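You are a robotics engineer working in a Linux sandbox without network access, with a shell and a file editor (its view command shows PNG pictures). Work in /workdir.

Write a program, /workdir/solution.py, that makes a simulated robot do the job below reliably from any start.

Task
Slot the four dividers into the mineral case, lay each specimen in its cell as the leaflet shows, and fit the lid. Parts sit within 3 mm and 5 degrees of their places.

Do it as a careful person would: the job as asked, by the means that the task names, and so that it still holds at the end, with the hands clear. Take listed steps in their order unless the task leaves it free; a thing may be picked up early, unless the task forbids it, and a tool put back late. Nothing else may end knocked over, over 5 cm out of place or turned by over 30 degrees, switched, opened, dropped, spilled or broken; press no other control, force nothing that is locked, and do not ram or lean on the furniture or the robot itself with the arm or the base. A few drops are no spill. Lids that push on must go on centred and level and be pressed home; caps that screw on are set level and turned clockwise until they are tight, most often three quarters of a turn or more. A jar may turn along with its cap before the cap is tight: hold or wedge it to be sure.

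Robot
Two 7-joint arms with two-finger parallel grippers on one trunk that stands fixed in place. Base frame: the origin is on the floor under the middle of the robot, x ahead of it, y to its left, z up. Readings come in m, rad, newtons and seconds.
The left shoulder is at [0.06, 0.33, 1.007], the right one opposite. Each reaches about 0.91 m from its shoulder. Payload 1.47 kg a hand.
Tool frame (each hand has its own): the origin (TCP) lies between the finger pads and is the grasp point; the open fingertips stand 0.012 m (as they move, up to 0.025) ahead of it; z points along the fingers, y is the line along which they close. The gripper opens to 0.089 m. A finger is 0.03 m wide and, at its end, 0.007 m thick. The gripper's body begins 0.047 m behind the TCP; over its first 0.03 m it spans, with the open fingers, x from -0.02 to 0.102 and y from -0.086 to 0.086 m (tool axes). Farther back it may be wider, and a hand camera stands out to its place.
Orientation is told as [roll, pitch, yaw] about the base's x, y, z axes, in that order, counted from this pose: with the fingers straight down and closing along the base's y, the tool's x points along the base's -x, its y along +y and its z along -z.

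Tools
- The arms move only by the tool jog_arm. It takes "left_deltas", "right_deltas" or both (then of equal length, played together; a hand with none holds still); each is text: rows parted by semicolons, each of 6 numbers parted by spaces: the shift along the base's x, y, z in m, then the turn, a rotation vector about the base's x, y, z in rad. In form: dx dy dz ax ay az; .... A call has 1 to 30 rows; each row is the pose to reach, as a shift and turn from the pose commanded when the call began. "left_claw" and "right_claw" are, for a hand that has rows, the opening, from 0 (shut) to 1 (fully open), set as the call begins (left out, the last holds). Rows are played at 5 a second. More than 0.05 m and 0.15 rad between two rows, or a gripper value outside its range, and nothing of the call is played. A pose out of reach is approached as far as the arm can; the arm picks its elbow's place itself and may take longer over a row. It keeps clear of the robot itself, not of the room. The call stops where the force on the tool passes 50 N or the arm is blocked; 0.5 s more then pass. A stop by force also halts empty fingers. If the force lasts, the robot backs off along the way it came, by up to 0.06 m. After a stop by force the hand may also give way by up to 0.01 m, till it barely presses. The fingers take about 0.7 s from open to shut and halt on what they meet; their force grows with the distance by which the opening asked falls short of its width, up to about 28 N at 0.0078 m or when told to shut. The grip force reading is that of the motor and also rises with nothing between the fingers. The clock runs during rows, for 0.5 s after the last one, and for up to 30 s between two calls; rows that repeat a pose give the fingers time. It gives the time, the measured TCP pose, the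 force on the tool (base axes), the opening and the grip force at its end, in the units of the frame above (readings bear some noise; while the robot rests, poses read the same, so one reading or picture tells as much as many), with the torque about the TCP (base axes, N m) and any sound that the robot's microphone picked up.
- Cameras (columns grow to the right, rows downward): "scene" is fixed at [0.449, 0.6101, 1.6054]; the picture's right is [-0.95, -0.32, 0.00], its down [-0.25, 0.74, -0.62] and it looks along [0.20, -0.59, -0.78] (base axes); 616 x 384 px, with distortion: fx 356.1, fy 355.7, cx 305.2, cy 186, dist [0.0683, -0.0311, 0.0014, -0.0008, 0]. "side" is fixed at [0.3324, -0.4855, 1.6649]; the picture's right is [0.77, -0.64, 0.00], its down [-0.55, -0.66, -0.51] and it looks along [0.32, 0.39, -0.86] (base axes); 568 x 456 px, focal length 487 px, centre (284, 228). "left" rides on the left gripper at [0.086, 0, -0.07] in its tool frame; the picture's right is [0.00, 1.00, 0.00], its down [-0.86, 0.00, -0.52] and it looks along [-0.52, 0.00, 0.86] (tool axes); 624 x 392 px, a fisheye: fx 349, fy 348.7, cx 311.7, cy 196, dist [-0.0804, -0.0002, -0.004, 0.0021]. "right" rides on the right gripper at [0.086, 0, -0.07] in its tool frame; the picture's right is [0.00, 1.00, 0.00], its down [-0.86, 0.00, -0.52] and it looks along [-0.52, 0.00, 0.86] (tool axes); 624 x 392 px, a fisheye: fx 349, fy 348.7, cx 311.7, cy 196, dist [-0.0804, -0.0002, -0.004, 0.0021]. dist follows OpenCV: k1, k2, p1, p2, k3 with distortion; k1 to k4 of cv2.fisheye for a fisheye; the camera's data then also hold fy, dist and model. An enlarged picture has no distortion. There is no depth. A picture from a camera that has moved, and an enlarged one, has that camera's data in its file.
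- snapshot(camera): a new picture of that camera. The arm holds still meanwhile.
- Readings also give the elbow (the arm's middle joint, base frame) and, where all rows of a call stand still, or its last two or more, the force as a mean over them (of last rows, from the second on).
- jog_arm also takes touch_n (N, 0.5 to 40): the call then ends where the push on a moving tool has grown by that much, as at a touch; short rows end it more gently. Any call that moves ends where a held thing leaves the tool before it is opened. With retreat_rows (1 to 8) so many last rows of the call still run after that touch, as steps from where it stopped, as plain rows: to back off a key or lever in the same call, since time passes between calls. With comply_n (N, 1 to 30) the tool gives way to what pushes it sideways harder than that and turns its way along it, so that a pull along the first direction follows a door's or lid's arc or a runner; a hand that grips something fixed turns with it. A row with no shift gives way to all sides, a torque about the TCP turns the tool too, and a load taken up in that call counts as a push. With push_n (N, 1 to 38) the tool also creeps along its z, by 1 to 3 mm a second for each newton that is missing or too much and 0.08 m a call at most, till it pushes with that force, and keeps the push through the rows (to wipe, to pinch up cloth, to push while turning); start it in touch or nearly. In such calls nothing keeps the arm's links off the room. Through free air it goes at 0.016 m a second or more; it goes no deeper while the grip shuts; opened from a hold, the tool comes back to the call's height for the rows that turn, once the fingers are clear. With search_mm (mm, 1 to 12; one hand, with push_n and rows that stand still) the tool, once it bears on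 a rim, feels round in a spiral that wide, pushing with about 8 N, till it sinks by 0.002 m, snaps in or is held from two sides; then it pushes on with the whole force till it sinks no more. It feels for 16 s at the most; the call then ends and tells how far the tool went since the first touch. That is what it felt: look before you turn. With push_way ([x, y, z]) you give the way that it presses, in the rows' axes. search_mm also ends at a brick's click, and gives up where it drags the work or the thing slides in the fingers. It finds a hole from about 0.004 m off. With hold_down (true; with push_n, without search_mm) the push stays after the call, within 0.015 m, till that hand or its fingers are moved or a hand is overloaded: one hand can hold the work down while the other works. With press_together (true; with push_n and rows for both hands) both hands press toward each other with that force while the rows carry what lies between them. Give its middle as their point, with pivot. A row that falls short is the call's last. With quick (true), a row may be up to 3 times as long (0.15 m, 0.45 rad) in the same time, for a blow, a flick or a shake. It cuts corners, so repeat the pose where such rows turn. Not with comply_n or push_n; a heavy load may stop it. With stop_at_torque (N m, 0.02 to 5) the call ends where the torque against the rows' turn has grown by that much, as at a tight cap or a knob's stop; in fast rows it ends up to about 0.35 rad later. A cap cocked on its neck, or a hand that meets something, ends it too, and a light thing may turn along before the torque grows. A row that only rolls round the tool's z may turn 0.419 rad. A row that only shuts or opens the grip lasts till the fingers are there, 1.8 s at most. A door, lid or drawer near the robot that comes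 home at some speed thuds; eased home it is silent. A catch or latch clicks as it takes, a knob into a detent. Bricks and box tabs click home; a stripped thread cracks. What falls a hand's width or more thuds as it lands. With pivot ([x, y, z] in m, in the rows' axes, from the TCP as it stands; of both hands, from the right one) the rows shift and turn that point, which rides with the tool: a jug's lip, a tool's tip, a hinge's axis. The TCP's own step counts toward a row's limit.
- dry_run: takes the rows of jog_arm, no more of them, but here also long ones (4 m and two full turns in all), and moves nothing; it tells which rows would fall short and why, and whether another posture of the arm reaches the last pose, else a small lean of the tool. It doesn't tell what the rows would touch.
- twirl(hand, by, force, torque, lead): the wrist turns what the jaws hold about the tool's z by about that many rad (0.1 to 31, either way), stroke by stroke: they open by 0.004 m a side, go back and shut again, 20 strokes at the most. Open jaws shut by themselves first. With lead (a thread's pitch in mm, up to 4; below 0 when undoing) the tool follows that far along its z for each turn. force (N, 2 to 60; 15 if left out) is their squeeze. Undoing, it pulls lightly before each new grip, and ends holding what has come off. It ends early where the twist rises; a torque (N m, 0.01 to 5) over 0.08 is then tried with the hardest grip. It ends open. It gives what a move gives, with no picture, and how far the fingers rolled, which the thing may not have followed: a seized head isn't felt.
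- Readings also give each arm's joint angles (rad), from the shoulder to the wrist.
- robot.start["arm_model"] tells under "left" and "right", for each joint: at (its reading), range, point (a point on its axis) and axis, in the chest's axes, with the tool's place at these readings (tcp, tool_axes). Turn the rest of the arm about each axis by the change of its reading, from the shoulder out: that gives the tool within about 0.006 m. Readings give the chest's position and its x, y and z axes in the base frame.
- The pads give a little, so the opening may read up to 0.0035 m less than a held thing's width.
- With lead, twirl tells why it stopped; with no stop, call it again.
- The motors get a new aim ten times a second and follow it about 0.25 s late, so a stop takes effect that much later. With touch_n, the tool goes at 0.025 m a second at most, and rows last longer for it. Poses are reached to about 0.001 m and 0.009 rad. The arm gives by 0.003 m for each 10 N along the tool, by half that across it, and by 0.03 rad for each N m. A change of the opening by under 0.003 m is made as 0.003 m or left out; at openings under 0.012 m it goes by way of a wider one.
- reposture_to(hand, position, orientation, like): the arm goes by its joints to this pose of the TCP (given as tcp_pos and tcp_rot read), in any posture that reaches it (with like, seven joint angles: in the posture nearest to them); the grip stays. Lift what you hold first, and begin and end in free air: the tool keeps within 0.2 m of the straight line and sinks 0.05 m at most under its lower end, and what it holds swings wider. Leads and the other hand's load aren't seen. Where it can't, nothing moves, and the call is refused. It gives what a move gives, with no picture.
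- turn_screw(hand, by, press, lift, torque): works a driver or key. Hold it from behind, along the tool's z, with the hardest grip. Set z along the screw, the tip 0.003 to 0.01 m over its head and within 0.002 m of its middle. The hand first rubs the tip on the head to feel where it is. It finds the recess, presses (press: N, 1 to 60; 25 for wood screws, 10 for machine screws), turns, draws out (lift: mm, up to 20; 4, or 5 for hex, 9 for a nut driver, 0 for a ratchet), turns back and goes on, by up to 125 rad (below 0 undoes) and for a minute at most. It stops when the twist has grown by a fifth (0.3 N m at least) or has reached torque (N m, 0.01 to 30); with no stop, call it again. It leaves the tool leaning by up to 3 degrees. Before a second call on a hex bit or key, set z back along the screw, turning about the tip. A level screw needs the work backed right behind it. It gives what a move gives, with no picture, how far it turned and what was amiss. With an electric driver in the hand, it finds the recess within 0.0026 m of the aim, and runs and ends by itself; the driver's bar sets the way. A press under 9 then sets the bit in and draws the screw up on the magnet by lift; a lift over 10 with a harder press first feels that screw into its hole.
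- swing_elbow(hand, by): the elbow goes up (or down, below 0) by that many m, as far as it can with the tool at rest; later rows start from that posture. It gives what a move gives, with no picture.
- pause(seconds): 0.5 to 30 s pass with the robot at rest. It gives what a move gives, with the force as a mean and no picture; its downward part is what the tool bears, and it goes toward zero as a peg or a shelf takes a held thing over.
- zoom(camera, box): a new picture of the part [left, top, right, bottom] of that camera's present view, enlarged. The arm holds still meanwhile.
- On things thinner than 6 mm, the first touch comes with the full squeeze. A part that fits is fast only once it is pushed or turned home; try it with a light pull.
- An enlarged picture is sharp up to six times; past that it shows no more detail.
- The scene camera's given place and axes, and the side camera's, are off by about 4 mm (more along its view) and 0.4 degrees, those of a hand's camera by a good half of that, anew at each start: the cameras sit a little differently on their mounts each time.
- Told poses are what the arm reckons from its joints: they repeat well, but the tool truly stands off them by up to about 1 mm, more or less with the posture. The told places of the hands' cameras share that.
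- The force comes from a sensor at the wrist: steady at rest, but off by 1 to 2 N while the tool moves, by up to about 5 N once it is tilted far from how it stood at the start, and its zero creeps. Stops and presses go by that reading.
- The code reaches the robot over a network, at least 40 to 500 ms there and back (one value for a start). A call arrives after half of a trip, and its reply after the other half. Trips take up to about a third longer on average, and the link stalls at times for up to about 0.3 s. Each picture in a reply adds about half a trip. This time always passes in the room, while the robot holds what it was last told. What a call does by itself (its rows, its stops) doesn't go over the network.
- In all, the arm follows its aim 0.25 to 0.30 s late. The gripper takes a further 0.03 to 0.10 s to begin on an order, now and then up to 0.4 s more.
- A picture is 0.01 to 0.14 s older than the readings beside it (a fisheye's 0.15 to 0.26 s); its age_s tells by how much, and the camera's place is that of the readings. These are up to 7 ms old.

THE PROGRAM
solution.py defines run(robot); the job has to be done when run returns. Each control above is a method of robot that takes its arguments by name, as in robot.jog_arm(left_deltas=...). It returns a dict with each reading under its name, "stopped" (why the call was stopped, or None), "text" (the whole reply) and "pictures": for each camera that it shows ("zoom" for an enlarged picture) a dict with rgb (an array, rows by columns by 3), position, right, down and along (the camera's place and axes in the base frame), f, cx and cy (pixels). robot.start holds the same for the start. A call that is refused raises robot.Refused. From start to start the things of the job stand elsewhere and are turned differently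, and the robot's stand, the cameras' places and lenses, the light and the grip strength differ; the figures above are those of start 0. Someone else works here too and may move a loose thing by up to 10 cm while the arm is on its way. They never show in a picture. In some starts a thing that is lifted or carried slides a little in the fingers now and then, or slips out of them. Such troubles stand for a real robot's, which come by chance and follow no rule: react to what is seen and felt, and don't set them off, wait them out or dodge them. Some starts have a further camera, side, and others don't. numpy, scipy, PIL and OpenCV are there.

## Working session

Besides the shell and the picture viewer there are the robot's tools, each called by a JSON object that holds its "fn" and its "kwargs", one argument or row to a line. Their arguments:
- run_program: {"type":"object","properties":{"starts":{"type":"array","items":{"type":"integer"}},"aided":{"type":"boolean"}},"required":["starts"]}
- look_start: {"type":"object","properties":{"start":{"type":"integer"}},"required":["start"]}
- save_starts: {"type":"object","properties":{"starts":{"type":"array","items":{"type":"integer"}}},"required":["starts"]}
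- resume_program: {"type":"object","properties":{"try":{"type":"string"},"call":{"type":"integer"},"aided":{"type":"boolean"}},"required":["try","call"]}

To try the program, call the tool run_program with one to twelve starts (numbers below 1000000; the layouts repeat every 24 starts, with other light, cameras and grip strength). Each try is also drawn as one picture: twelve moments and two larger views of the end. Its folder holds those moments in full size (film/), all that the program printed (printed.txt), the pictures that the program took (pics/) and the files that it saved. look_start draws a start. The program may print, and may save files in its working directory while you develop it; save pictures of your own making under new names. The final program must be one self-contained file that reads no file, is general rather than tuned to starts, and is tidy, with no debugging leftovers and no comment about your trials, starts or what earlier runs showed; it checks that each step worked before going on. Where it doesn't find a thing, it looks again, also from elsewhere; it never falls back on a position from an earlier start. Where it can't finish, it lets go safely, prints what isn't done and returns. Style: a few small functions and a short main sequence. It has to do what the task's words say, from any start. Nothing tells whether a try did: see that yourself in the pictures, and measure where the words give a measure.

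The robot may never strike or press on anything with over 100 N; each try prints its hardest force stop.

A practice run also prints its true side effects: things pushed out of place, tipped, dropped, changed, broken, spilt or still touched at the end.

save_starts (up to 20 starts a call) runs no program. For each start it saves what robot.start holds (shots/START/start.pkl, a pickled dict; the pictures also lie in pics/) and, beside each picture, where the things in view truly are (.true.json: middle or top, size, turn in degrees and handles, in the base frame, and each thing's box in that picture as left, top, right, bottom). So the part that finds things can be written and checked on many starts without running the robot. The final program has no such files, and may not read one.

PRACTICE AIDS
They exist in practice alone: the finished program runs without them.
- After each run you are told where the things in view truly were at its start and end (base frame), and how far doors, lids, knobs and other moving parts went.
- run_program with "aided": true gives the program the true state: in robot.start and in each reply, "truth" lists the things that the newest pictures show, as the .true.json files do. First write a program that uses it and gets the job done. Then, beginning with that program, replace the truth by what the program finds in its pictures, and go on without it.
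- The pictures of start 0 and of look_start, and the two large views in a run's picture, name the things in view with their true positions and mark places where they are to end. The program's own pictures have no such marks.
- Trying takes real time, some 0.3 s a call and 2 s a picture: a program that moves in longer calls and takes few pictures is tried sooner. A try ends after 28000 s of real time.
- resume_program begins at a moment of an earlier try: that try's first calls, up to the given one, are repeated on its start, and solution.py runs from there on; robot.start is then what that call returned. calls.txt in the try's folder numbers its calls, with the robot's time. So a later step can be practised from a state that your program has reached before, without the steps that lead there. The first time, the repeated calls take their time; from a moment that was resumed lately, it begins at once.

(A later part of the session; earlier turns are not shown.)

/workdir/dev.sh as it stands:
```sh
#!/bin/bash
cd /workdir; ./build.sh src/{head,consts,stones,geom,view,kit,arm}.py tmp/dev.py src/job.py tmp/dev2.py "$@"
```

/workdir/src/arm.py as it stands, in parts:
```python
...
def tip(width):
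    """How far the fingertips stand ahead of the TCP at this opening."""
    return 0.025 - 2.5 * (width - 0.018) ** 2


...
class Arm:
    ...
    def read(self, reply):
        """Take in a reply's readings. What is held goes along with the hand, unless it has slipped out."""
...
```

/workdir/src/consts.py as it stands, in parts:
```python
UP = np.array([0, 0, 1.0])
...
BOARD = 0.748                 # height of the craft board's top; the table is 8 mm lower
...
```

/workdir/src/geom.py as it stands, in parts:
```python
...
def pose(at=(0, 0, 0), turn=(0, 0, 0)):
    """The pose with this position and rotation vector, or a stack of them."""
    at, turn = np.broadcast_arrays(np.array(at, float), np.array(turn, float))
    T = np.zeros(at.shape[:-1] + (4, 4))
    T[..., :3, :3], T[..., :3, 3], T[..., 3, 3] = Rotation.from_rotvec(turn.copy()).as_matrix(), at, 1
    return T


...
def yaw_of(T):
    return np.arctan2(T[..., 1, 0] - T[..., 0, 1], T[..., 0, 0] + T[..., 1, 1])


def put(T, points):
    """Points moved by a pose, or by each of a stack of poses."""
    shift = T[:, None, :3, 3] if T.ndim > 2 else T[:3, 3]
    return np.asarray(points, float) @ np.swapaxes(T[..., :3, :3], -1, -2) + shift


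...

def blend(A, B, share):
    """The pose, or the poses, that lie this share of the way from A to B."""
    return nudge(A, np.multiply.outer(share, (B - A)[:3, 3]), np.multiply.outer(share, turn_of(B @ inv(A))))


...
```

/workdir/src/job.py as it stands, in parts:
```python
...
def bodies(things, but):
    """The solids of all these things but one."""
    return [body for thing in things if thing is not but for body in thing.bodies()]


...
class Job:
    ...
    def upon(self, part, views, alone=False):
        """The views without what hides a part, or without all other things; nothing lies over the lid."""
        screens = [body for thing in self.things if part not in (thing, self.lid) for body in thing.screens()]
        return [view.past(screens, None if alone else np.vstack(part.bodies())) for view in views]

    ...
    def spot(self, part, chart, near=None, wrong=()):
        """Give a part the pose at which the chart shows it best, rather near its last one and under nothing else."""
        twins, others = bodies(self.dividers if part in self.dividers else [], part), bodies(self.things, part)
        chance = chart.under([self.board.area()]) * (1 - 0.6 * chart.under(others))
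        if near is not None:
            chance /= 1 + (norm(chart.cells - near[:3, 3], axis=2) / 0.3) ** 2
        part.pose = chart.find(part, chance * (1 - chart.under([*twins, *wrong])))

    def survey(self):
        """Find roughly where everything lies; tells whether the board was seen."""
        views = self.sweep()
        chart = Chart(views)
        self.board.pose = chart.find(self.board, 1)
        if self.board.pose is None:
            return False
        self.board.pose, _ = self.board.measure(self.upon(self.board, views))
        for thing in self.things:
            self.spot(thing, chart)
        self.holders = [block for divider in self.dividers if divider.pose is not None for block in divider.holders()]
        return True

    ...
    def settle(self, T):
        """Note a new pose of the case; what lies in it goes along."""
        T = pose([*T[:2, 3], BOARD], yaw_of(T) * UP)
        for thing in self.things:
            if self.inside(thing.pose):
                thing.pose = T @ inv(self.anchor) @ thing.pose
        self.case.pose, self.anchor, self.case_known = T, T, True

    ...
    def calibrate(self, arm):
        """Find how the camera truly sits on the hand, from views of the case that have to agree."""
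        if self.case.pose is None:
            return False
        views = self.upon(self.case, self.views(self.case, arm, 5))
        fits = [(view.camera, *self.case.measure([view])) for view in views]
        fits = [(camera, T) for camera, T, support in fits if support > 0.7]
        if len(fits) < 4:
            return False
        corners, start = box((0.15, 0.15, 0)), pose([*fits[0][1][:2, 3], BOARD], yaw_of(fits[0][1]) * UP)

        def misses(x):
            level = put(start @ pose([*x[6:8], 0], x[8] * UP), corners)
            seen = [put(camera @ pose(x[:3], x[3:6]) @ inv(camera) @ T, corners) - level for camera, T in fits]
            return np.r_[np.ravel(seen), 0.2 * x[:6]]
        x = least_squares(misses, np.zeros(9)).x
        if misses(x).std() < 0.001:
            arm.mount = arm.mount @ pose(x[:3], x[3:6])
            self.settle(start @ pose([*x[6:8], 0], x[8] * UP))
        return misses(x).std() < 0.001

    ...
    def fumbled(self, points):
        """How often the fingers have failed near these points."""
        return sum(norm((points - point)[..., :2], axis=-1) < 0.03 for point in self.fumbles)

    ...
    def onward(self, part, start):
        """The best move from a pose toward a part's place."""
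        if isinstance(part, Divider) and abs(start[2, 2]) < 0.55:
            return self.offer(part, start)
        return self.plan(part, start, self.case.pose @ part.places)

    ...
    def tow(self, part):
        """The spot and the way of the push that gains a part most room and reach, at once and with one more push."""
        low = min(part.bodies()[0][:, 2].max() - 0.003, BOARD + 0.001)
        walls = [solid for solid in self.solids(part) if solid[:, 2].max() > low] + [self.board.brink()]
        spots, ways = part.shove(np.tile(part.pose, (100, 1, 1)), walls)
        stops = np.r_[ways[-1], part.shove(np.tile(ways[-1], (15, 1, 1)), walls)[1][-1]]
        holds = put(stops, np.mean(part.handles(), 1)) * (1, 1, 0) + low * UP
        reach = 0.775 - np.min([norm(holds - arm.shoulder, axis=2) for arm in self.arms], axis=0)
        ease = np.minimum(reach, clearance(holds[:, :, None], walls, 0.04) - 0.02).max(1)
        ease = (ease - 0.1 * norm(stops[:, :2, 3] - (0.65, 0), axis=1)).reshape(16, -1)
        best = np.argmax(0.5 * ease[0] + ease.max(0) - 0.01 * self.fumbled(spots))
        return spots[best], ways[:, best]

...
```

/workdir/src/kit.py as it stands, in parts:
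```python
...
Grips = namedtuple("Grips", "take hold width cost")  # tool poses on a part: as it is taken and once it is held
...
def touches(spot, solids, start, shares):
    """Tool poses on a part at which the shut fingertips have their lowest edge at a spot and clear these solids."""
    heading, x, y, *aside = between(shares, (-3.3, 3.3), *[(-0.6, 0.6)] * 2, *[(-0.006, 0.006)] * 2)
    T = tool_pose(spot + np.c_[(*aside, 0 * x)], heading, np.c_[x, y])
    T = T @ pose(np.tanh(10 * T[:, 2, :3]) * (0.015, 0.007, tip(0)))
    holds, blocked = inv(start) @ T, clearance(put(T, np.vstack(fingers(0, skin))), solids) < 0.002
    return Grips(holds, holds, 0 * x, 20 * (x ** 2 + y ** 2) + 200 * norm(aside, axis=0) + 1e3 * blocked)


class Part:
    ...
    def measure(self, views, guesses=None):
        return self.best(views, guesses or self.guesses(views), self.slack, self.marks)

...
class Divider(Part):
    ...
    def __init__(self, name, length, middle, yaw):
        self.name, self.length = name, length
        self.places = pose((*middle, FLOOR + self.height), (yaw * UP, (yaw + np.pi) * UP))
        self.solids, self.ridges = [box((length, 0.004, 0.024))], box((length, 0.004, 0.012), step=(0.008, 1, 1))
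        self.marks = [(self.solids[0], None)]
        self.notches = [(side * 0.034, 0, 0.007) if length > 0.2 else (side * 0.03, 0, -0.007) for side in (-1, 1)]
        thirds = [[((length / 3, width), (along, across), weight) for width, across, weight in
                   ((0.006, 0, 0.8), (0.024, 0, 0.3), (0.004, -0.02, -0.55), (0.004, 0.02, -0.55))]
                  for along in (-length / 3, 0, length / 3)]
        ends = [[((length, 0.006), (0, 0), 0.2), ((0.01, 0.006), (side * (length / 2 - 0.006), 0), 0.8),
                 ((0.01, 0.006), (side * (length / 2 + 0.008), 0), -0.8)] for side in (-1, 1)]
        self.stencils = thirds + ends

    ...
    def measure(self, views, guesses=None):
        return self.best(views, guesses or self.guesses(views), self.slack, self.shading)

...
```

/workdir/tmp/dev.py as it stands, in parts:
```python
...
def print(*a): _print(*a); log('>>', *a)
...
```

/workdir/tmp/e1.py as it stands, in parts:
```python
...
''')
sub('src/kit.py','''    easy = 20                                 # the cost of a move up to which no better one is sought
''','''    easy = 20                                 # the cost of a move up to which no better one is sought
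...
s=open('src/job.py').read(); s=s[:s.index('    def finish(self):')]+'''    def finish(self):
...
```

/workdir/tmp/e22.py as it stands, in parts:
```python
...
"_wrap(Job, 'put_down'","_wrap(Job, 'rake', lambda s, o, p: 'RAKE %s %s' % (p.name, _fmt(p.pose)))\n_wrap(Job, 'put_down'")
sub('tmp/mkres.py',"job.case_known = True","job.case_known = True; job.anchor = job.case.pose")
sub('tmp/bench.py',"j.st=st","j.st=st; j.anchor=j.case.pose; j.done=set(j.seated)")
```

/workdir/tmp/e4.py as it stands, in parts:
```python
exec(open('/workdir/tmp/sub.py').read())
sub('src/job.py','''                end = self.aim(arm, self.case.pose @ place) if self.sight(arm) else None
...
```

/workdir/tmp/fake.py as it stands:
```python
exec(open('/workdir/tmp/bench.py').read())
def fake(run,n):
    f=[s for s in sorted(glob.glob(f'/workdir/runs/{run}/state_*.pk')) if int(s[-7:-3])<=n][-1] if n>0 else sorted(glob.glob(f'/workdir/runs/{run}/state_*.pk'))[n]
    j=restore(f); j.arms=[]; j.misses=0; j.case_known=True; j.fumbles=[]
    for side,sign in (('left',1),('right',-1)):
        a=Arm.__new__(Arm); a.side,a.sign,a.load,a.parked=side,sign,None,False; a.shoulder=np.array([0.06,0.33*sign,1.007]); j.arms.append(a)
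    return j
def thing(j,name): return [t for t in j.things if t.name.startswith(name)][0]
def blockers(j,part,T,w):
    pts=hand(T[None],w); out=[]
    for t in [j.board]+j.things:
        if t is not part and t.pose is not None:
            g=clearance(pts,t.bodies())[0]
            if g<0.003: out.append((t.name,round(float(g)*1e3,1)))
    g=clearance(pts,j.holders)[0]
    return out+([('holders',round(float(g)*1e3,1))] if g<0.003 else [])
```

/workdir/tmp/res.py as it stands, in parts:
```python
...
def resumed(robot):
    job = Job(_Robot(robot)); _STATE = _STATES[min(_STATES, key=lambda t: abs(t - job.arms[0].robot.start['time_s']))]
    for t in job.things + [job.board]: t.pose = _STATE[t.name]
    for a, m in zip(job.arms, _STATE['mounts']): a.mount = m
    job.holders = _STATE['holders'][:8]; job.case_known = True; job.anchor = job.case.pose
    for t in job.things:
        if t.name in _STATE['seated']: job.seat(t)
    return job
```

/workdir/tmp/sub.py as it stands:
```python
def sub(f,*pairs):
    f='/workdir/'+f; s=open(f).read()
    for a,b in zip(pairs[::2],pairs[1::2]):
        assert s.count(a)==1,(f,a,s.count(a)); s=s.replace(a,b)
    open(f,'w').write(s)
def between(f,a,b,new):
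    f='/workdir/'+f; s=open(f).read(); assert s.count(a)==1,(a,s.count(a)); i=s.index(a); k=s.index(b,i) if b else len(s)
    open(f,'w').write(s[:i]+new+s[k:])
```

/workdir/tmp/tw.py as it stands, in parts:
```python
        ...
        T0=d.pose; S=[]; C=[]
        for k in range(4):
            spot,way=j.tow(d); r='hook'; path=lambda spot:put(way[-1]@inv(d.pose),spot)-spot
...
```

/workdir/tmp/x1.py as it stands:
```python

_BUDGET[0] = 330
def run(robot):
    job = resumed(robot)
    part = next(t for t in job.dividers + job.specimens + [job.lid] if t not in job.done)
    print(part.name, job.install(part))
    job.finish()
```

View /workdir/tmp/v1.png

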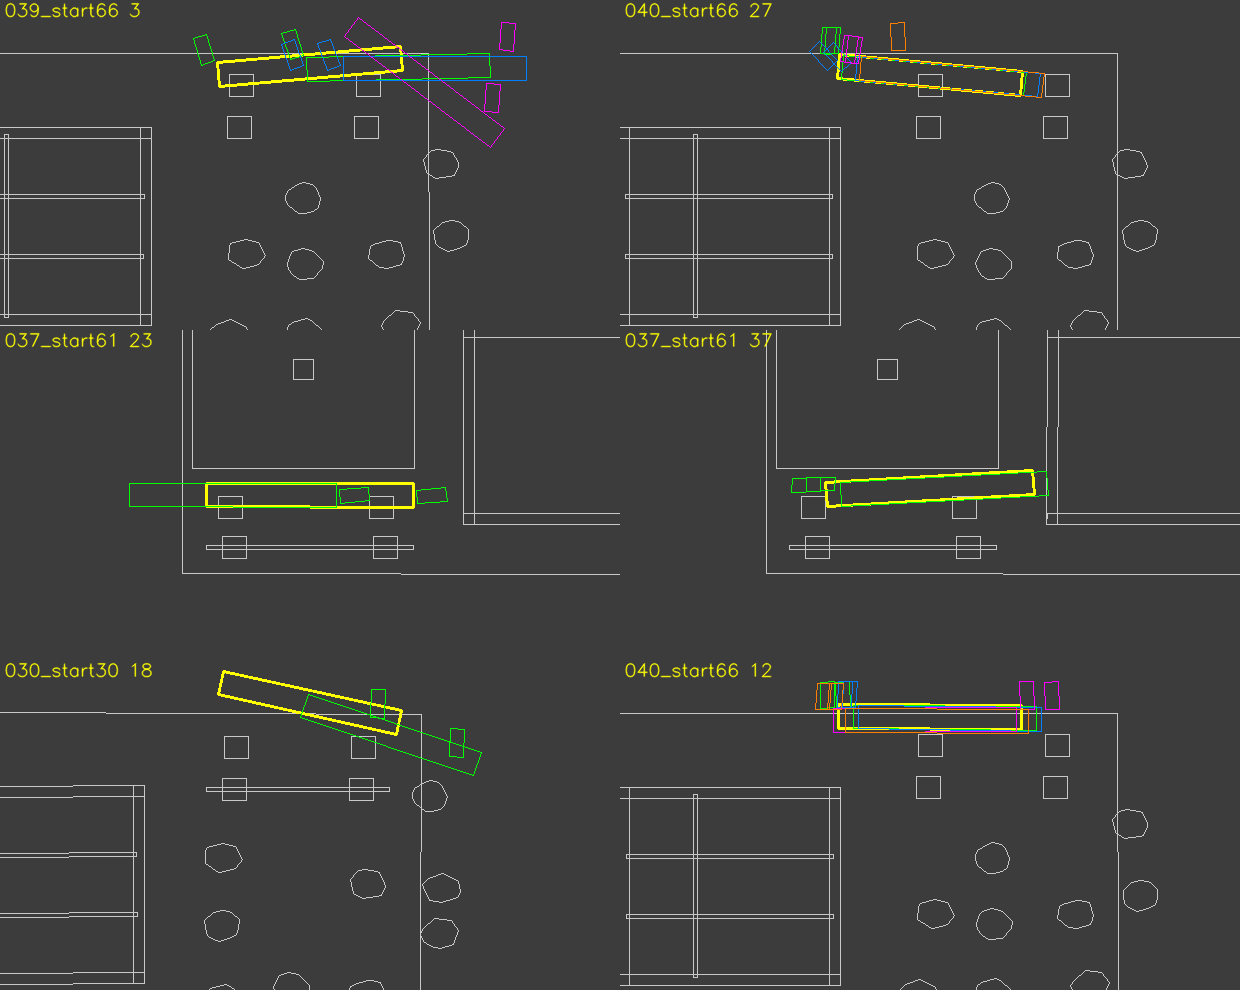

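```bash
cd /workdir && python3 - <<'E'
exec(open('/workdir/tmp/fake.py').read())
for run,n in (('040_start66',27),('037_start61',23),('030_start30',18)):
    j=fake(run,n); print([round(s[:,2].max(),4) for s in j.board.bodies()], j.board.pose[:3,3])
E
sed -i 's/low = min(part.bodies()\[0\]\[:, 2\].max() - 0.003, BOARD + 0.001)/low = min(part.bodies()[0][:, 2].max() - 0.001, BOARD + 0.003)/' src/job.py; ./dev.sh; sed -i 's/for k in range(4)/for k in range(3)/' tmp/tw.py; time python3 tmp/tw.py
```

```text
[0.7497, 0.7419, 0.9194, 1.0296] [0.68652834 0.00782017 0.74958424]
[0.7495, 0.7418, 0.9198, 1.0294] [0.68604872 0.0572001  0.74930154]
[0.7473, 0.7394, 0.9172, 1.0273] [0.68655276 0.05879021 0.74723729]
039_start66 3 [ 833.8 -263.2  750.2] yaw -84.8 tilt 89.9 [('hook', 11, 1049), ('hook', 10, 23)] 19
040_start66 27 [ 825.1 -194.5  749.9] yaw -95.1 tilt 90.1 [('hook', 13, 1023), ('hook', 10, 18)] 19
037_start61 23 [604.7 319.9 754.7] yaw -90.1 tilt 113.8 [('hook', 5, 126), ('hook', 8, 126), ('hook', 2, 126)] 23
037_start61 37 [611.3 283.4 750.3] yaw -86.5 tilt 90.8 [('press', 1, 14)] 28
030_start30 18 [ 857.4 -220.4  746.9] yaw 79.7 tilt 90.0 [('press', 4, 1015), ('press', 2, 7)] 23
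040_start66 12 [ 842.9 -194.   746.4] yaw -90.2 tilt 115.3 [('press', 4, 1122), ('press', 2, 1114), ('press', 1, 1056)] 25
real	4m54.014s
user	5m21.212s
sys	0m4.229s
```

View /workdir/tmp/v1.png

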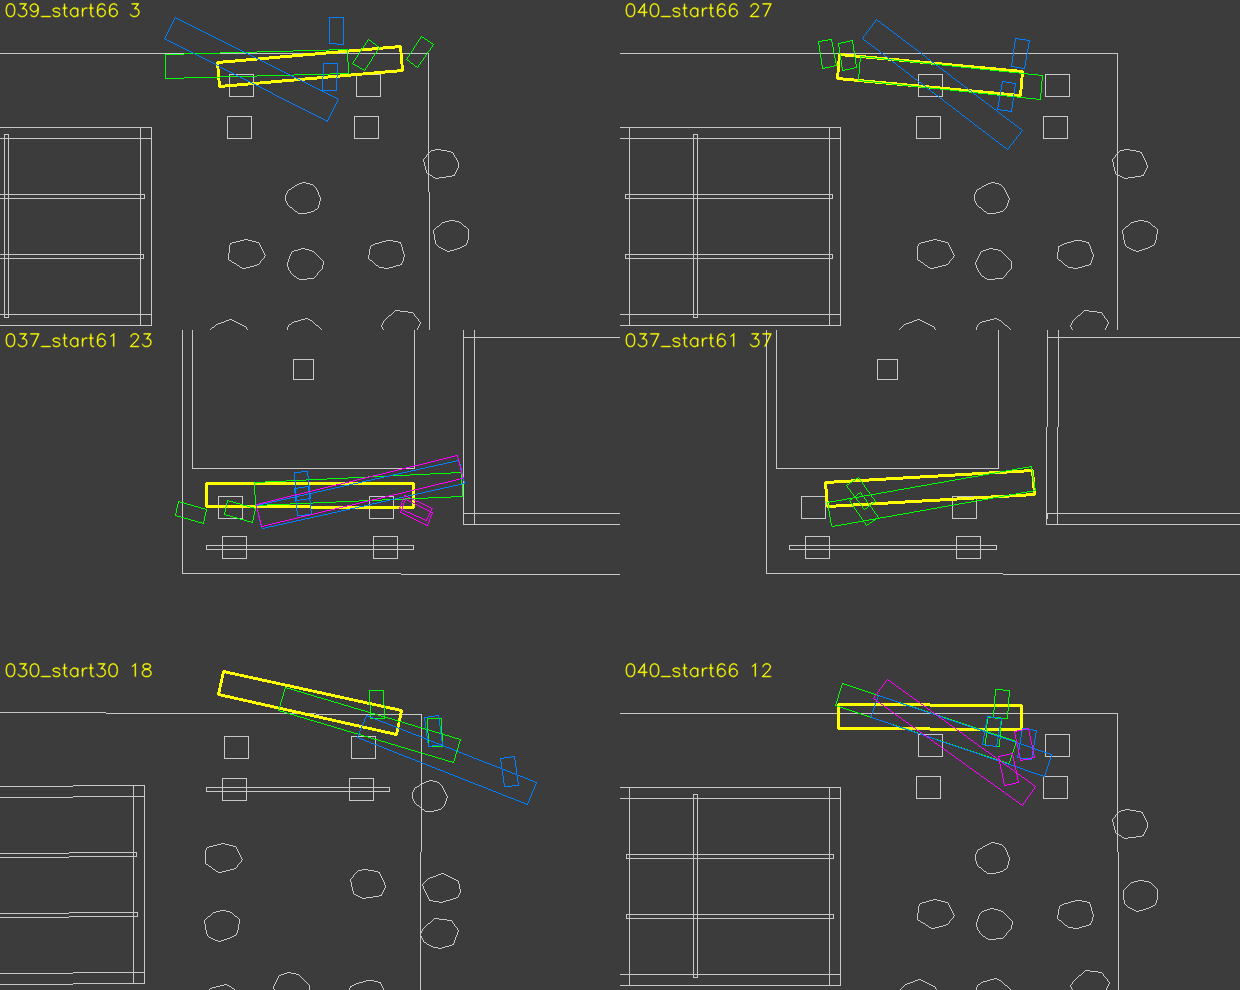

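```bash
cd /workdir && python3 - <<'E'
exec(open('/workdir/tmp/sub.py').read())
sub('src/geom.py','''def blend(A, B, share):''','''def levelled(T):
    """A pose set flat on the board."""
    return pose([*T[:2, 3], BOARD], yaw_of(T) * UP)


def blend(A, B, share):''')
sub('src/job.py','''        T = pose([*T[:2, 3], BOARD], yaw_of(T) * UP)
''','''        T = levelled(T)
''','pose([*fits[0][1][:2, 3], BOARD], yaw_of(fits[0][1]) * UP)','levelled(fits[0][1])',
'self.board.pose, _ = self.board.measure(self.upon(self.board, views))','self.board.pose = levelled(self.board.measure(self.upon(self.board, views))[0])',
'''        best = np.argmax(0.5 * ease[0] + ease.max(0) - 0.01 * self.fumbled(spots))
''','''        order = np.argsort(0.01 * self.fumbled(spots) - 0.5 * ease[0] - ease.max(0))
        best = next((index for index in order[:40:4] if self.onward(part, stops[index]).cost < 20), order[0])
''')
sub('src/kit.py','step=(0.008, 1, 1))','step=(0.012, 1, 1))')
sub('tmp/fake.py',"j.fumbles=[]","j.fumbles=[]; j.board.pose=levelled(j.board.pose)")
sub('tmp/mkres.py',"job.case_known = True;","job.board.pose = levelled(job.board.pose); job.case_known = True;")
E
awk 'length>120' src/*.py; grep -n "MEASURE far\|left the tool" runs/037_start61/log.txt | head -5 | cut -c1-120; grep -n "MEASURE left short\|left the tool" runs/030_start30/log.txt | head -4 | cut -c1-120; head -3 runs/038_start61/log.txt | cut -c1-100; head -5 runs/038_start61/calls.txt;  ls runs/031_start30 | head -0; head -2 runs/031_start30/log.txt | cut -c1-100; python3 tmp/mkres.py 037_start66:194 && ./dev.sh tmp/res.py tmp/x1.py
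```

```text
59:MEASURE far long divider True [589.6 320.9 759.5] yaw -90.0 tilt 0.9   (2s)
70:   c53 t178 l 14 [0.7048 0.0571 0.8344] [-1.57 -0.   -0.09] err [-105.6  243.8   -0.3] [ 1. 10.  2.] F [0.1, -0.2, 0.
80:MEASURE far long divider True [604.7 319.9 754.7] yaw -90.1 tilt 113.8   (2s)
99:MEASURE far long divider True [599.6 283.1 754.1] yaw -87.8 tilt 110.0   (2s)
122:MEASURE far long divider True [599.9 283.2 754.2] yaw -87.8 tilt 109.7   (2s)
10:MEASURE left short divider True [ 824.2 -213.1  753.1] yaw -90.1 tilt 78.1 TRUE [0.825, -0.214, 0.754] yaw 0.0 tilt 6
26:MEASURE left short divider True [ 852.8 -245.3  747.4] yaw -100.2 tilt 90.1 TRUE [0.859, -0.22, 0.747] yaw -12.0 tilt
42:MEASURE left short divider False [ 825.4 -342.3  747.4] yaw -120.8 tilt 90.1 TRUE [0.858, -0.221, 0.747] yaw -13.0 ti
66:MEASURE left short divider True [ 857.4 -220.4  746.9] yaw 79.7 tilt 90.0 TRUE [0.858, -0.221, 0.747] yaw -13.0 tilt 
   c1 t181 r 3 [ 0.48 -0.71  1.03] [-0.7  0.   0. ] err [ 0.1  0.1 -0.2] [3. 4. 1.] F [0.2, 0.1, 0.0
   c2 t186 l 19 [0.5195 0.3454 0.9016] [-2.43  0.22 -0.38] err [ 0.   0.2 -0.5] [-3.  2.  3.] F [-0.
   c3 look 1 meas_farlongd
1 6.7 s jog_arm
2 11.6 s jog_arm
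3 13.8 s reposture_to
4 20.6 s jog_arm
5 24.9 s jog_arm
   c1 t598 l 3 [0.48 0.71 1.03] [0.7 0.  0. ] err [0.3 0.2 0.2] [ 0.  0. -3.] F [-0.1, -0.4, 0.4] w 
   c2 t600 r 6 [ 0.8262 -0.2953  0.8907] [-0.28  0.31  0.45] err [-0.  -0.   0.3] [2. 0. 1.] F [-0.9
/workdir/runs/037_start66/state_0058.pk 563.0 ['near long divider', 'left short divider', 'far long divider']
```

{"fn": "resume_program", "kwargs": {
  "try": "037_start66",
  "call": 194
}}

```text
start 66: the program ran to its end; ended at 1283 s after 155 calls; force stops 0; side effects: none; picture: runs/041_start66/film.png
truly, at the start (base frame, m): mineral case middle [0.674, 0.005, 0.767], turned -90.0 degrees; long divider middle [0.55, 0.27, 0.76], turned -90.0 degrees; short divider middle [0.77, -0.26, 0.76], turned -90.0 degrees; long divider middle [0.59, 0.27, 0.76], turned -90.0 degrees; short divider middle [0.81, -0.26, 0.76], turned -90.0 degrees; jasper specimen middle [0.734, -0.397, 0.755], turned 17.0 degrees; malachite specimen middle [0.564, -0.185, 0.759], turned -63.0 degrees; quartz specimen middle [0.701, -0.259, 0.759], turned -107.0 degrees; sodalite specimen middle [0.571, -0.358, 0.759], turned -154.0 degrees; sulphur specimen middle [0.66, -0.407, 0.751], turned 54.0 degrees; amethyst specimen middle [0.643, -0.341, 0.759], turned -139.0 degrees; rhodonite specimen middle [0.563, -0.26, 0.759], turned -104.0 degrees; obsidian specimen middle [0.642, -0.201, 0.759], turned 152.0 degrees; calcite specimen middle [0.632, -0.26, 0.759], turned -107.0 degrees; glazed case lid middle [0.73, 0.275, 0.764], turned -90.0 degrees; blue craft board middle [0.685, 0.005, 0.748], turned -90.0 degrees
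truly, at the end (base frame, m): mineral case middle [0.671, 0.005, 0.767], turned -90.0 degrees; long divider middle [0.642, 0.006, 0.768], turned -90.0 degrees; short divider middle [0.672, 0.04, 0.768], turned 180.0 degrees; long divider middle [0.702, 0.006, 0.768], turned -90.0 degrees; short divider middle [0.852, -0.31, 0.742], turned -90.0 degrees; jasper specimen middle [0.734, -0.398, 0.755], turned 16.0 degrees; malachite specimen middle [0.56, -0.185, 0.759], turned -63.0 degrees; quartz specimen middle [0.697, -0.26, 0.759], turned -107.0 degrees; sodalite specimen middle [0.566, -0.358, 0.759], turned -155.0 degrees; sulphur specimen middle [0.66, -0.407, 0.751], turned 54.0 degrees; amethyst specimen middle [0.638, -0.342, 0.759], turned -139.0 degrees; rhodonite specimen middle [0.559, -0.26, 0.759], turned -104.0 degrees; obsidian specimen middle [0.637, -0.201, 0.759], turned 152.0 degrees; calcite specimen middle [0.628, -0.26, 0.759], turned -107.0 degrees; glazed case lid middle [0.729, 0.274, 0.764], turned -90.0 degrees
right short divider False
```

```bash
cd /workdir && grep -E "^(MEASURE|RAKE|TAKE|INSTALL)|touch_n" runs/041_start66/log.txt | sed -E 's/ w 0.0 .*(\{.*\}) M \[[^]]*\]/ \1/' | cut -c1-200
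```

```text
MEASURE right short divider True [ 833.9 -262.9  750.1] yaw -84.9 tilt 89.9   (2s)
   c10 t609 r 18 [ 0.8428 -0.3663  0.7781] [-0.35  0.35 -0.12] err [-0.   0.1 20.2] [ 1. -0. -2.] F [-0.9, 0.1, 0.5] {'touch_n': 2.5} SHORT ["stopped in row 3 (right hand): the force on the tool chang
   c11 t610 r 17 [ 0.8428 -0.3663  0.7781] [-0.35  0.35 -0.12] err [-0.1  0.1 19.7] [ 1. -0. -2.] F [-0.7, 0.1, 0.5] {'touch_n': 2.5} SHORT ["stopped in row 3 (right hand): the force on the tool chang
   c12 t611 r 16 [ 0.8428 -0.3663  0.7781] [-0.35  0.35 -0.12] err [-0.   0.2 19.2] [ 1. -0. -2.] F [-1.1, 0.1, 0.5] {'touch_n': 2.5} SHORT ["stopped in row 4 (right hand): the force on the tool chang
RAKE right short divider [ 833.9 -262.9  750.1] yaw -84.9 tilt 89.9 (17s)
MEASURE right short divider True [ 833.8 -263.2  750.3] yaw -84.9 tilt 90.1   (2s)
   c22 t655 r 18 [ 0.8451 -0.3673  0.7782] [ 2.64  0.31 -0.16] err [ 0.1 -0.5 19.9] [-0.  2.  2.] F [-0.7, -0.3, 0.2] {'touch_n': 2.5} SHORT ["stopped in row 3 (right hand): the force on the tool chan
   c23 t656 r 17 [ 0.8451 -0.3673  0.7782] [ 2.64  0.31 -0.16] err [ 0.1 -0.5 19.8] [-0.  2.  1.] F [-0.9, -0.4, 0.5] {'touch_n': 2.5} SHORT ["stopped in row 4 (right hand): the force on the tool chan
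   c24 t658 r 16 [ 0.8451 -0.3673  0.7782] [ 2.64  0.31 -0.16] err [ 0.  -0.4 19.6] [-0.  2.  1.] F [-1.1, -0.3, 0.3] {'touch_n': 2.5} SHORT ["stopped in row 3 (right hand): the force on the tool chan
RAKE right short divider [ 833.8 -263.2  750.3] yaw -84.9 tilt 90.1 (16s)
MEASURE right short divider True [ 833.5 -263.1  749.9] yaw -84.9 tilt 90.2   (2s)
   c35 t715 r 18 [ 0.8276 -0.161   0.7781] [0.36 0.41 0.16] err [-0.   0.2  0.6] [ 3. -2. -3.] F [-0.3, 0.5, 0.2] {'touch_n': 2.5}  
   c36 t718 r 16 [ 0.8307 -0.1919  0.7783] [0.36 0.41 0.16] err [0.2 0.3 0.7] [ 2. -2. -2.] F [-0.6, 1.6, 2.4] {'touch_n': 3}  
RAKE right short divider [ 836.7 -281.4  749.9] yaw -84.1 tilt 90.2 (16s)
MEASURE right short divider True [ 835.3 -289.4  750. ] yaw -84.9 tilt 90.1   (2s)
   c46 t768 r 37 [ 0.822  -0.2241  0.7521] [-1.54  0.39 -0.01] err [ 0.4 -0.6 23.4] [-0. -0. -1.] F [-0.7, 0.0, 0.6] {'touch_n': 2.5} SHORT ["stopped in row 21 (right hand): the force on the tool chan
   c47 t772 r 16 [ 0.8565 -0.2315  0.7757] [-1.54  0.39 -0.01] err [ 0.4 -0.1 -9.3] [-0. -2. -1.] F [-0.8, 0.5, 3.0] {'push_n': 5, 'push_way': [0, 0, -1], 'touch_n': 10} SHORT 
RAKE right short divider [ 840.5 -292.2  750. ] yaw -97.7 tilt 90.1 (18s)
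MEASURE right short divider True [ 846.4 -290.6  745.6] yaw -90.4 tilt 106.2   (2s)
   c64 t860 r 38 [ 0.8511 -0.2194  0.754 ] [0.06 0.4  0.03] err [ 0.5  0.  22.3] [-1.  0. -3.] F [0.5, -0.1, 0.6] {'touch_n': 2.5} SHORT ["stopped in row 22 (right hand): the force on the tool changed
   c65 t864 r 16 [ 0.839  -0.147   0.7759] [0.06 0.4  0.03] err [  7.4 -22.7  -2.5] [ -2. -12.  -5.] F [1.5, 1.2, 0.4] {'push_n': 5, 'push_way': [0, 0, -1], 'touch_n': 10} SHORT ["stopped in row 14 (r
RAKE right short divider [ 841.7 -247.1  745.6] yaw -88.1 tilt 106.2 (20s)
MEASURE right short divider True [ 846.9 -284.5  745.7] yaw -88.8 tilt 103.4   (2s)
   c76 t918 r 18 [ 0.8552 -0.1859  0.7752] [-0.14  0.45  0.09] err [-0.4 -0.2  0.3] [-3. -0.  3.] F [-0.6, 0.8, 0.0] {'touch_n': 2.5}  
   c77 t922 r 16 [ 0.8543 -0.2569  0.7753] [-0.14  0.45  0.09] err [ 0.1 -0.1  0.1] [-2. -0.  2.] F [-0.6, 0.4, -0.1] {'touch_n': 3}  
RAKE right short divider [ 843.2 -326.8  745.7] yaw -90.7 tilt 103.4 (18s)
MEASURE right short divider True [ 848.  -284.2  745.1] yaw -90.1 tilt 103.6   (2s)
   c88 t975 r 18 [ 0.8553 -0.1827  0.7738] [-0.04  0.47  0.08] err [ 0.3  0.3 -0.5] [ 1. -0. -0.] F [-0.4, 0.5, 0.0] {'touch_n': 2.5}  
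   c89 t979 r 16 [ 0.8536 -0.2437  0.7737] [-0.04  0.47  0.08] err [0.3 0.4 0.6] [ 1. -0. -0.] F [-0.5, 0.4, -0.2] {'touch_n': 3}  
RAKE right short divider [ 843.1 -320.3  745.1] yaw -92.4 tilt 103.6 (17s)
MEASURE right short divider True [ 851.7 -311.   743.4] yaw -90.3 tilt 96.8   (2s)
   c100 t1029 r 23 [ 0.8533 -0.4112  0.7718] [-0.01  0.45 -0.06] err [ 0.6 -0.  24.7] [-1. -1. -0.] F [-1.3, 0.0, 0.3] {'touch_n': 2.5} SHORT ["stopped in row 3 (right hand): the force on the tool cha
   c101 t1031 r 22 [ 0.8533 -0.4112  0.7718] [-0.01  0.45 -0.06] err [ 0.5  0.1 24.8] [-1. -1. -0.] F [-1.1, 0.0, 0.4] {'touch_n': 2.5} SHORT ["stopped in row 3 (right hand): the force on the tool cha
   c102 t1032 r 21 [ 0.8533 -0.4112  0.7718] [-0.01  0.45 -0.06] err [ 0.4 -0.  24.6] [-1.  0. -0.] F [-1.7, 0.1, 0.6] {'touch_n': 2.5} SHORT ["stopped in row 3 (right hand): the force on the tool cha
RAKE right short divider [ 851.7 -311.   743.4] yaw -90.3 tilt 96.8 (16s)
MEASURE right short divider True [ 851.8 -311.1  742.7] yaw -90.3 tilt 96.1   (2s)
   c113 t1090 r 38 [ 0.8549 -0.2408  0.7492] [-0.01  0.43  0.02] err [ 0.4  0.2 21.9] [4. 1. 1.] F [-0.1, 0.3, 0.4] {'touch_n': 2.5} SHORT ["stopped in row 23 (right hand): the force on the tool chang
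   c114 t1094 r 16 [ 0.855  -0.2408  0.771 ] [-0.01  0.43  0.02] err [1.2 0.2 0.2] [ 2. -2.  1.] F [-2.3, 0.1, 5.0] {'push_n': 5, 'push_way': [0, 0, -1], 'touch_n': 10}  
RAKE right short divider [ 851.8 -311.1  742.7] yaw -90.3 tilt 96.1 (21s)
MEASURE right short divider True [ 852.  -310.7  743.4] yaw -90.2 tilt 96.2   (2s)
   c125 t1152 r 37 [ 0.8556 -0.2494  0.7503] [-0.32  0.47  0.26] err [ 0.3 -0.1 20.2] [-1.  2.  1.] F [-0.3, 0.5, 0.8] {'touch_n': 2.5} SHORT ["stopped in row 23 (right hand): the force on the tool ch
   c126 t1156 r 16 [ 0.8556 -0.2494  0.7703] [-0.32  0.47  0.26] err [ 0.8 -0.2  0.1] [ 1. -3.  1.] F [-1.0, 0.2, 5.0] {'push_n': 5, 'push_way': [0, 0, -1], 'touch_n': 10}  
RAKE right short divider [ 852.  -310.7  743.4] yaw -90.2 tilt 96.2 (20s)
MEASURE right short divider True [ 851.5 -310.5  742.9] yaw -90.2 tilt 96.5   (2s)
   c137 t1212 r 37 [ 0.8551 -0.2392  0.7495] [-0.    0.43  0.03] err [-0.  -0.2 21.8] [ 1. -2.  1.] F [-0.1, 0.1, 0.3] {'touch_n': 2.5} SHORT ["stopped in row 22 (right hand): the force on the tool ch
   c138 t1216 r 16 [ 0.8551 -0.2393  0.7708] [-0.    0.43  0.03] err [ 0.8 -0.1  0.4] [ 0. -7.  1.] F [-1.4, -0.5, 4.8] {'push_n': 5, 'push_way': [0, 0, -1], 'touch_n': 10}  
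RAKE right short divider [ 851.5 -310.5  742.9] yaw -90.2 tilt 96.5 (19s)
MEASURE right short divider True [ 852.1 -310.7  742.7] yaw -90.1 tilt 95.6   (2s)
   c148 t1267 r 38 [ 0.8562 -0.2496  0.7494] [ 2.02  0.4  -0.16] err [ 0.   0.1 21.3] [-2. -2.  0.] F [-0.7, -0.3, 0.6] {'touch_n': 2.5} SHORT ["stopped in row 23 (right hand): the force on the tool c
   c149 t1270 r 16 [ 0.8562 -0.2496  0.7712] [ 2.02  0.4  -0.16] err [ 0.9  0.5 -0.8] [ 1. -6.  2.] F [-1.4, 0.1, 4.8] {'push_n': 5, 'push_way': [0, 0, -1], 'touch_n': 10}  
RAKE right short divider [ 852.1 -310.7  742.7] yaw -90.1 tilt 95.6 (19s)
INSTALL right short divider False call 150 t 1273 (244s)
```

View /workdir/runs/041_start66/film.png

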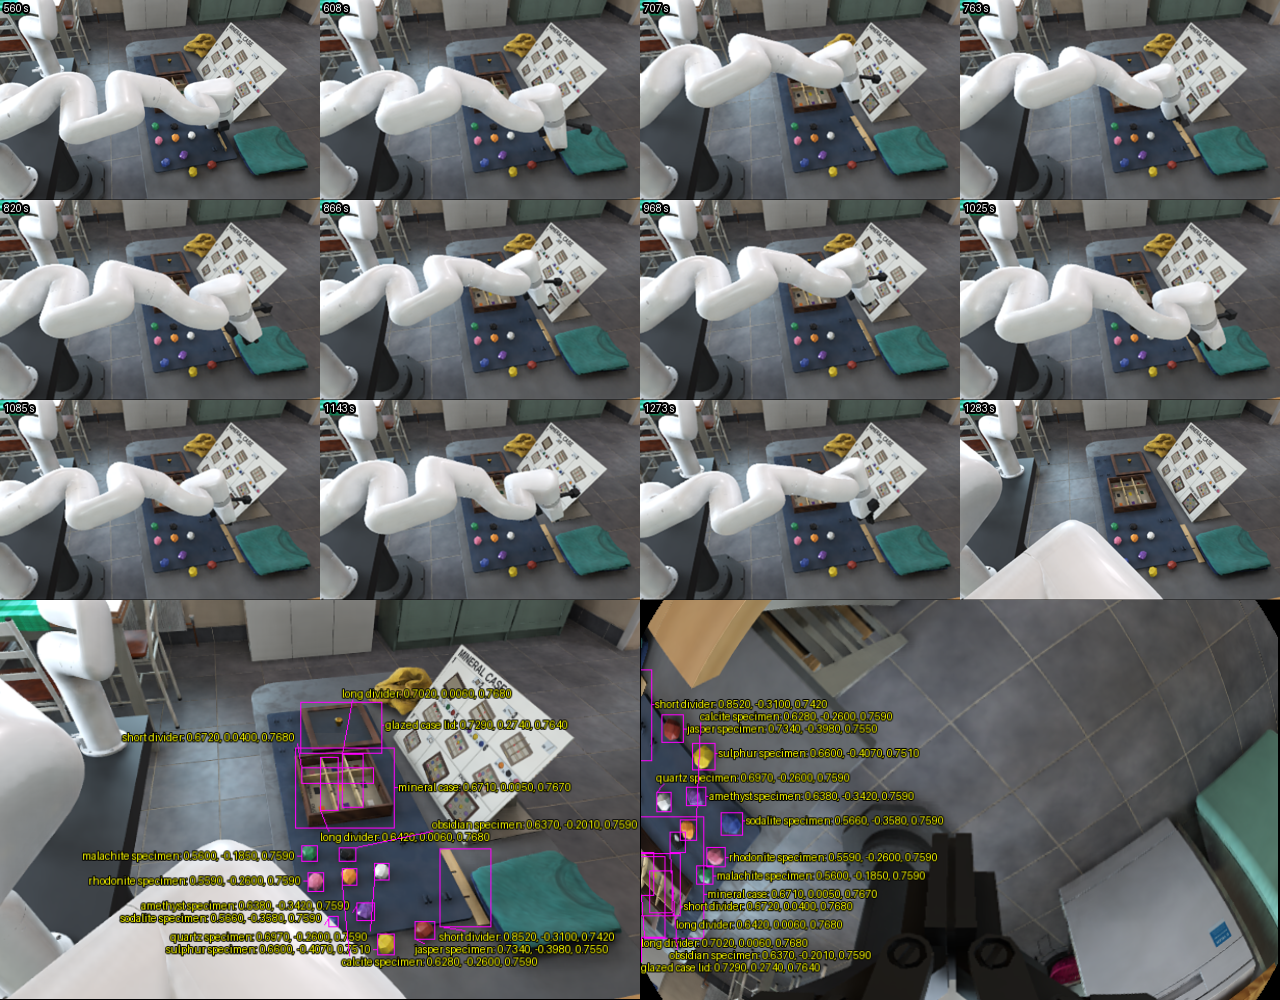

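```bash
cd /workdir && python3 - <<'E'
exec(open('/workdir/tmp/sub.py').read())
sub('src/job.py','''        ease = (ease - 0.1 * norm(stops[:, :2, 3] - (0.65, 0), axis=1)).reshape(16, -1)
''','''        outward = np.maximum(stops[:, 0, 3] - max(part.pose[0, 3], self.board.pose[0, 3] + 0.12), 0)
        ease = (ease - 5 * outward - 0.1 * norm(stops[:, :2, 3] - (0.65, 0), axis=1)).reshape(16, -1)
''')
sub('src/kit.py','''    return Grips(holds, holds, 0 * x, 20 * (x ** 2 + y ** 2) + 200 * norm(aside, axis=0) + 1e3 * blocked)
''','''    costs = 20 * (x ** 2 + y ** 2) + 200 * norm(aside, axis=0) + 150 * (put(T, [tip(0) * UP])[:, 0, 0] - spot[0])
    return Grips(holds, holds, 0 * x, costs + 1e3 * blocked)
''')
E
awk 'length>120' src/*.py; python3 tmp/mkres.py 037_start66:194 && ./dev.sh tmp/res.py tmp/x1.py
```

```text
/workdir/runs/037_start66/state_0058.pk 563.0 ['near long divider', 'left short divider', 'far long divider']
```

{"fn": "resume_program", "kwargs": {
  "try": "037_start66",
  "call": 194
}}

```text
start 66: the program ran to its end; ended at 1217 s after 156 calls; force stops 0; side effects: none; picture: runs/042_start66/film.png
truly, at the start (base frame, m): mineral case middle [0.674, 0.005, 0.767], turned -90.0 degrees; long divider middle [0.55, 0.27, 0.76], turned -90.0 degrees; short divider middle [0.77, -0.26, 0.76], turned -90.0 degrees; long divider middle [0.59, 0.27, 0.76], turned -90.0 degrees; short divider middle [0.81, -0.26, 0.76], turned -90.0 degrees; jasper specimen middle [0.734, -0.397, 0.755], turned 17.0 degrees; malachite specimen middle [0.564, -0.185, 0.759], turned -63.0 degrees; quartz specimen middle [0.701, -0.259, 0.759], turned -107.0 degrees; sodalite specimen middle [0.571, -0.358, 0.759], turned -154.0 degrees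; sulphur specimen middle [0.66, -0.407, 0.751], turned 54.0 degrees; amethyst specimen middle [0.643, -0.341, 0.759], turned -139.0 degrees; rhodonite specimen middle [0.563, -0.26, 0.759], turned -104.0 degrees; obsidian specimen middle [0.642, -0.201, 0.759], turned 152.0 degrees; calcite specimen middle [0.632, -0.26, 0.759], turned -107.0 degrees; glazed case lid middle [0.73, 0.275, 0.764], turned -90.0 degrees; blue craft board middle [0.685, 0.005, 0.748], turned -90.0 degrees
truly, at the end (base frame, m): mineral case middle [0.671, 0.005, 0.767], turned -90.0 degrees; long divider middle [0.642, 0.006, 0.768], turned -90.0 degrees; short divider middle [0.672, 0.04, 0.768], turned 180.0 degrees; long divider middle [0.702, 0.006, 0.768], turned -90.0 degrees; short divider middle [0.835, -0.344, 0.75], turned -88.0 degrees; jasper specimen middle [0.734, -0.398, 0.755], turned 16.0 degrees; malachite specimen middle [0.56, -0.185, 0.759], turned -63.0 degrees; quartz specimen middle [0.697, -0.26, 0.759], turned -107.0 degrees; sodalite specimen middle [0.566, -0.358, 0.759], turned -155.0 degrees; sulphur specimen middle [0.66, -0.407, 0.751], turned 54.0 degrees; amethyst specimen middle [0.639, -0.342, 0.759], turned -139.0 degrees; rhodonite specimen middle [0.559, -0.26, 0.759], turned -104.0 degrees; obsidian specimen middle [0.638, -0.201, 0.759], turned 152.0 degrees; calcite specimen middle [0.628, -0.26, 0.759], turned -107.0 degrees; glazed case lid middle [0.729, 0.274, 0.764], turned -90.0 degrees
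right short divider False
```

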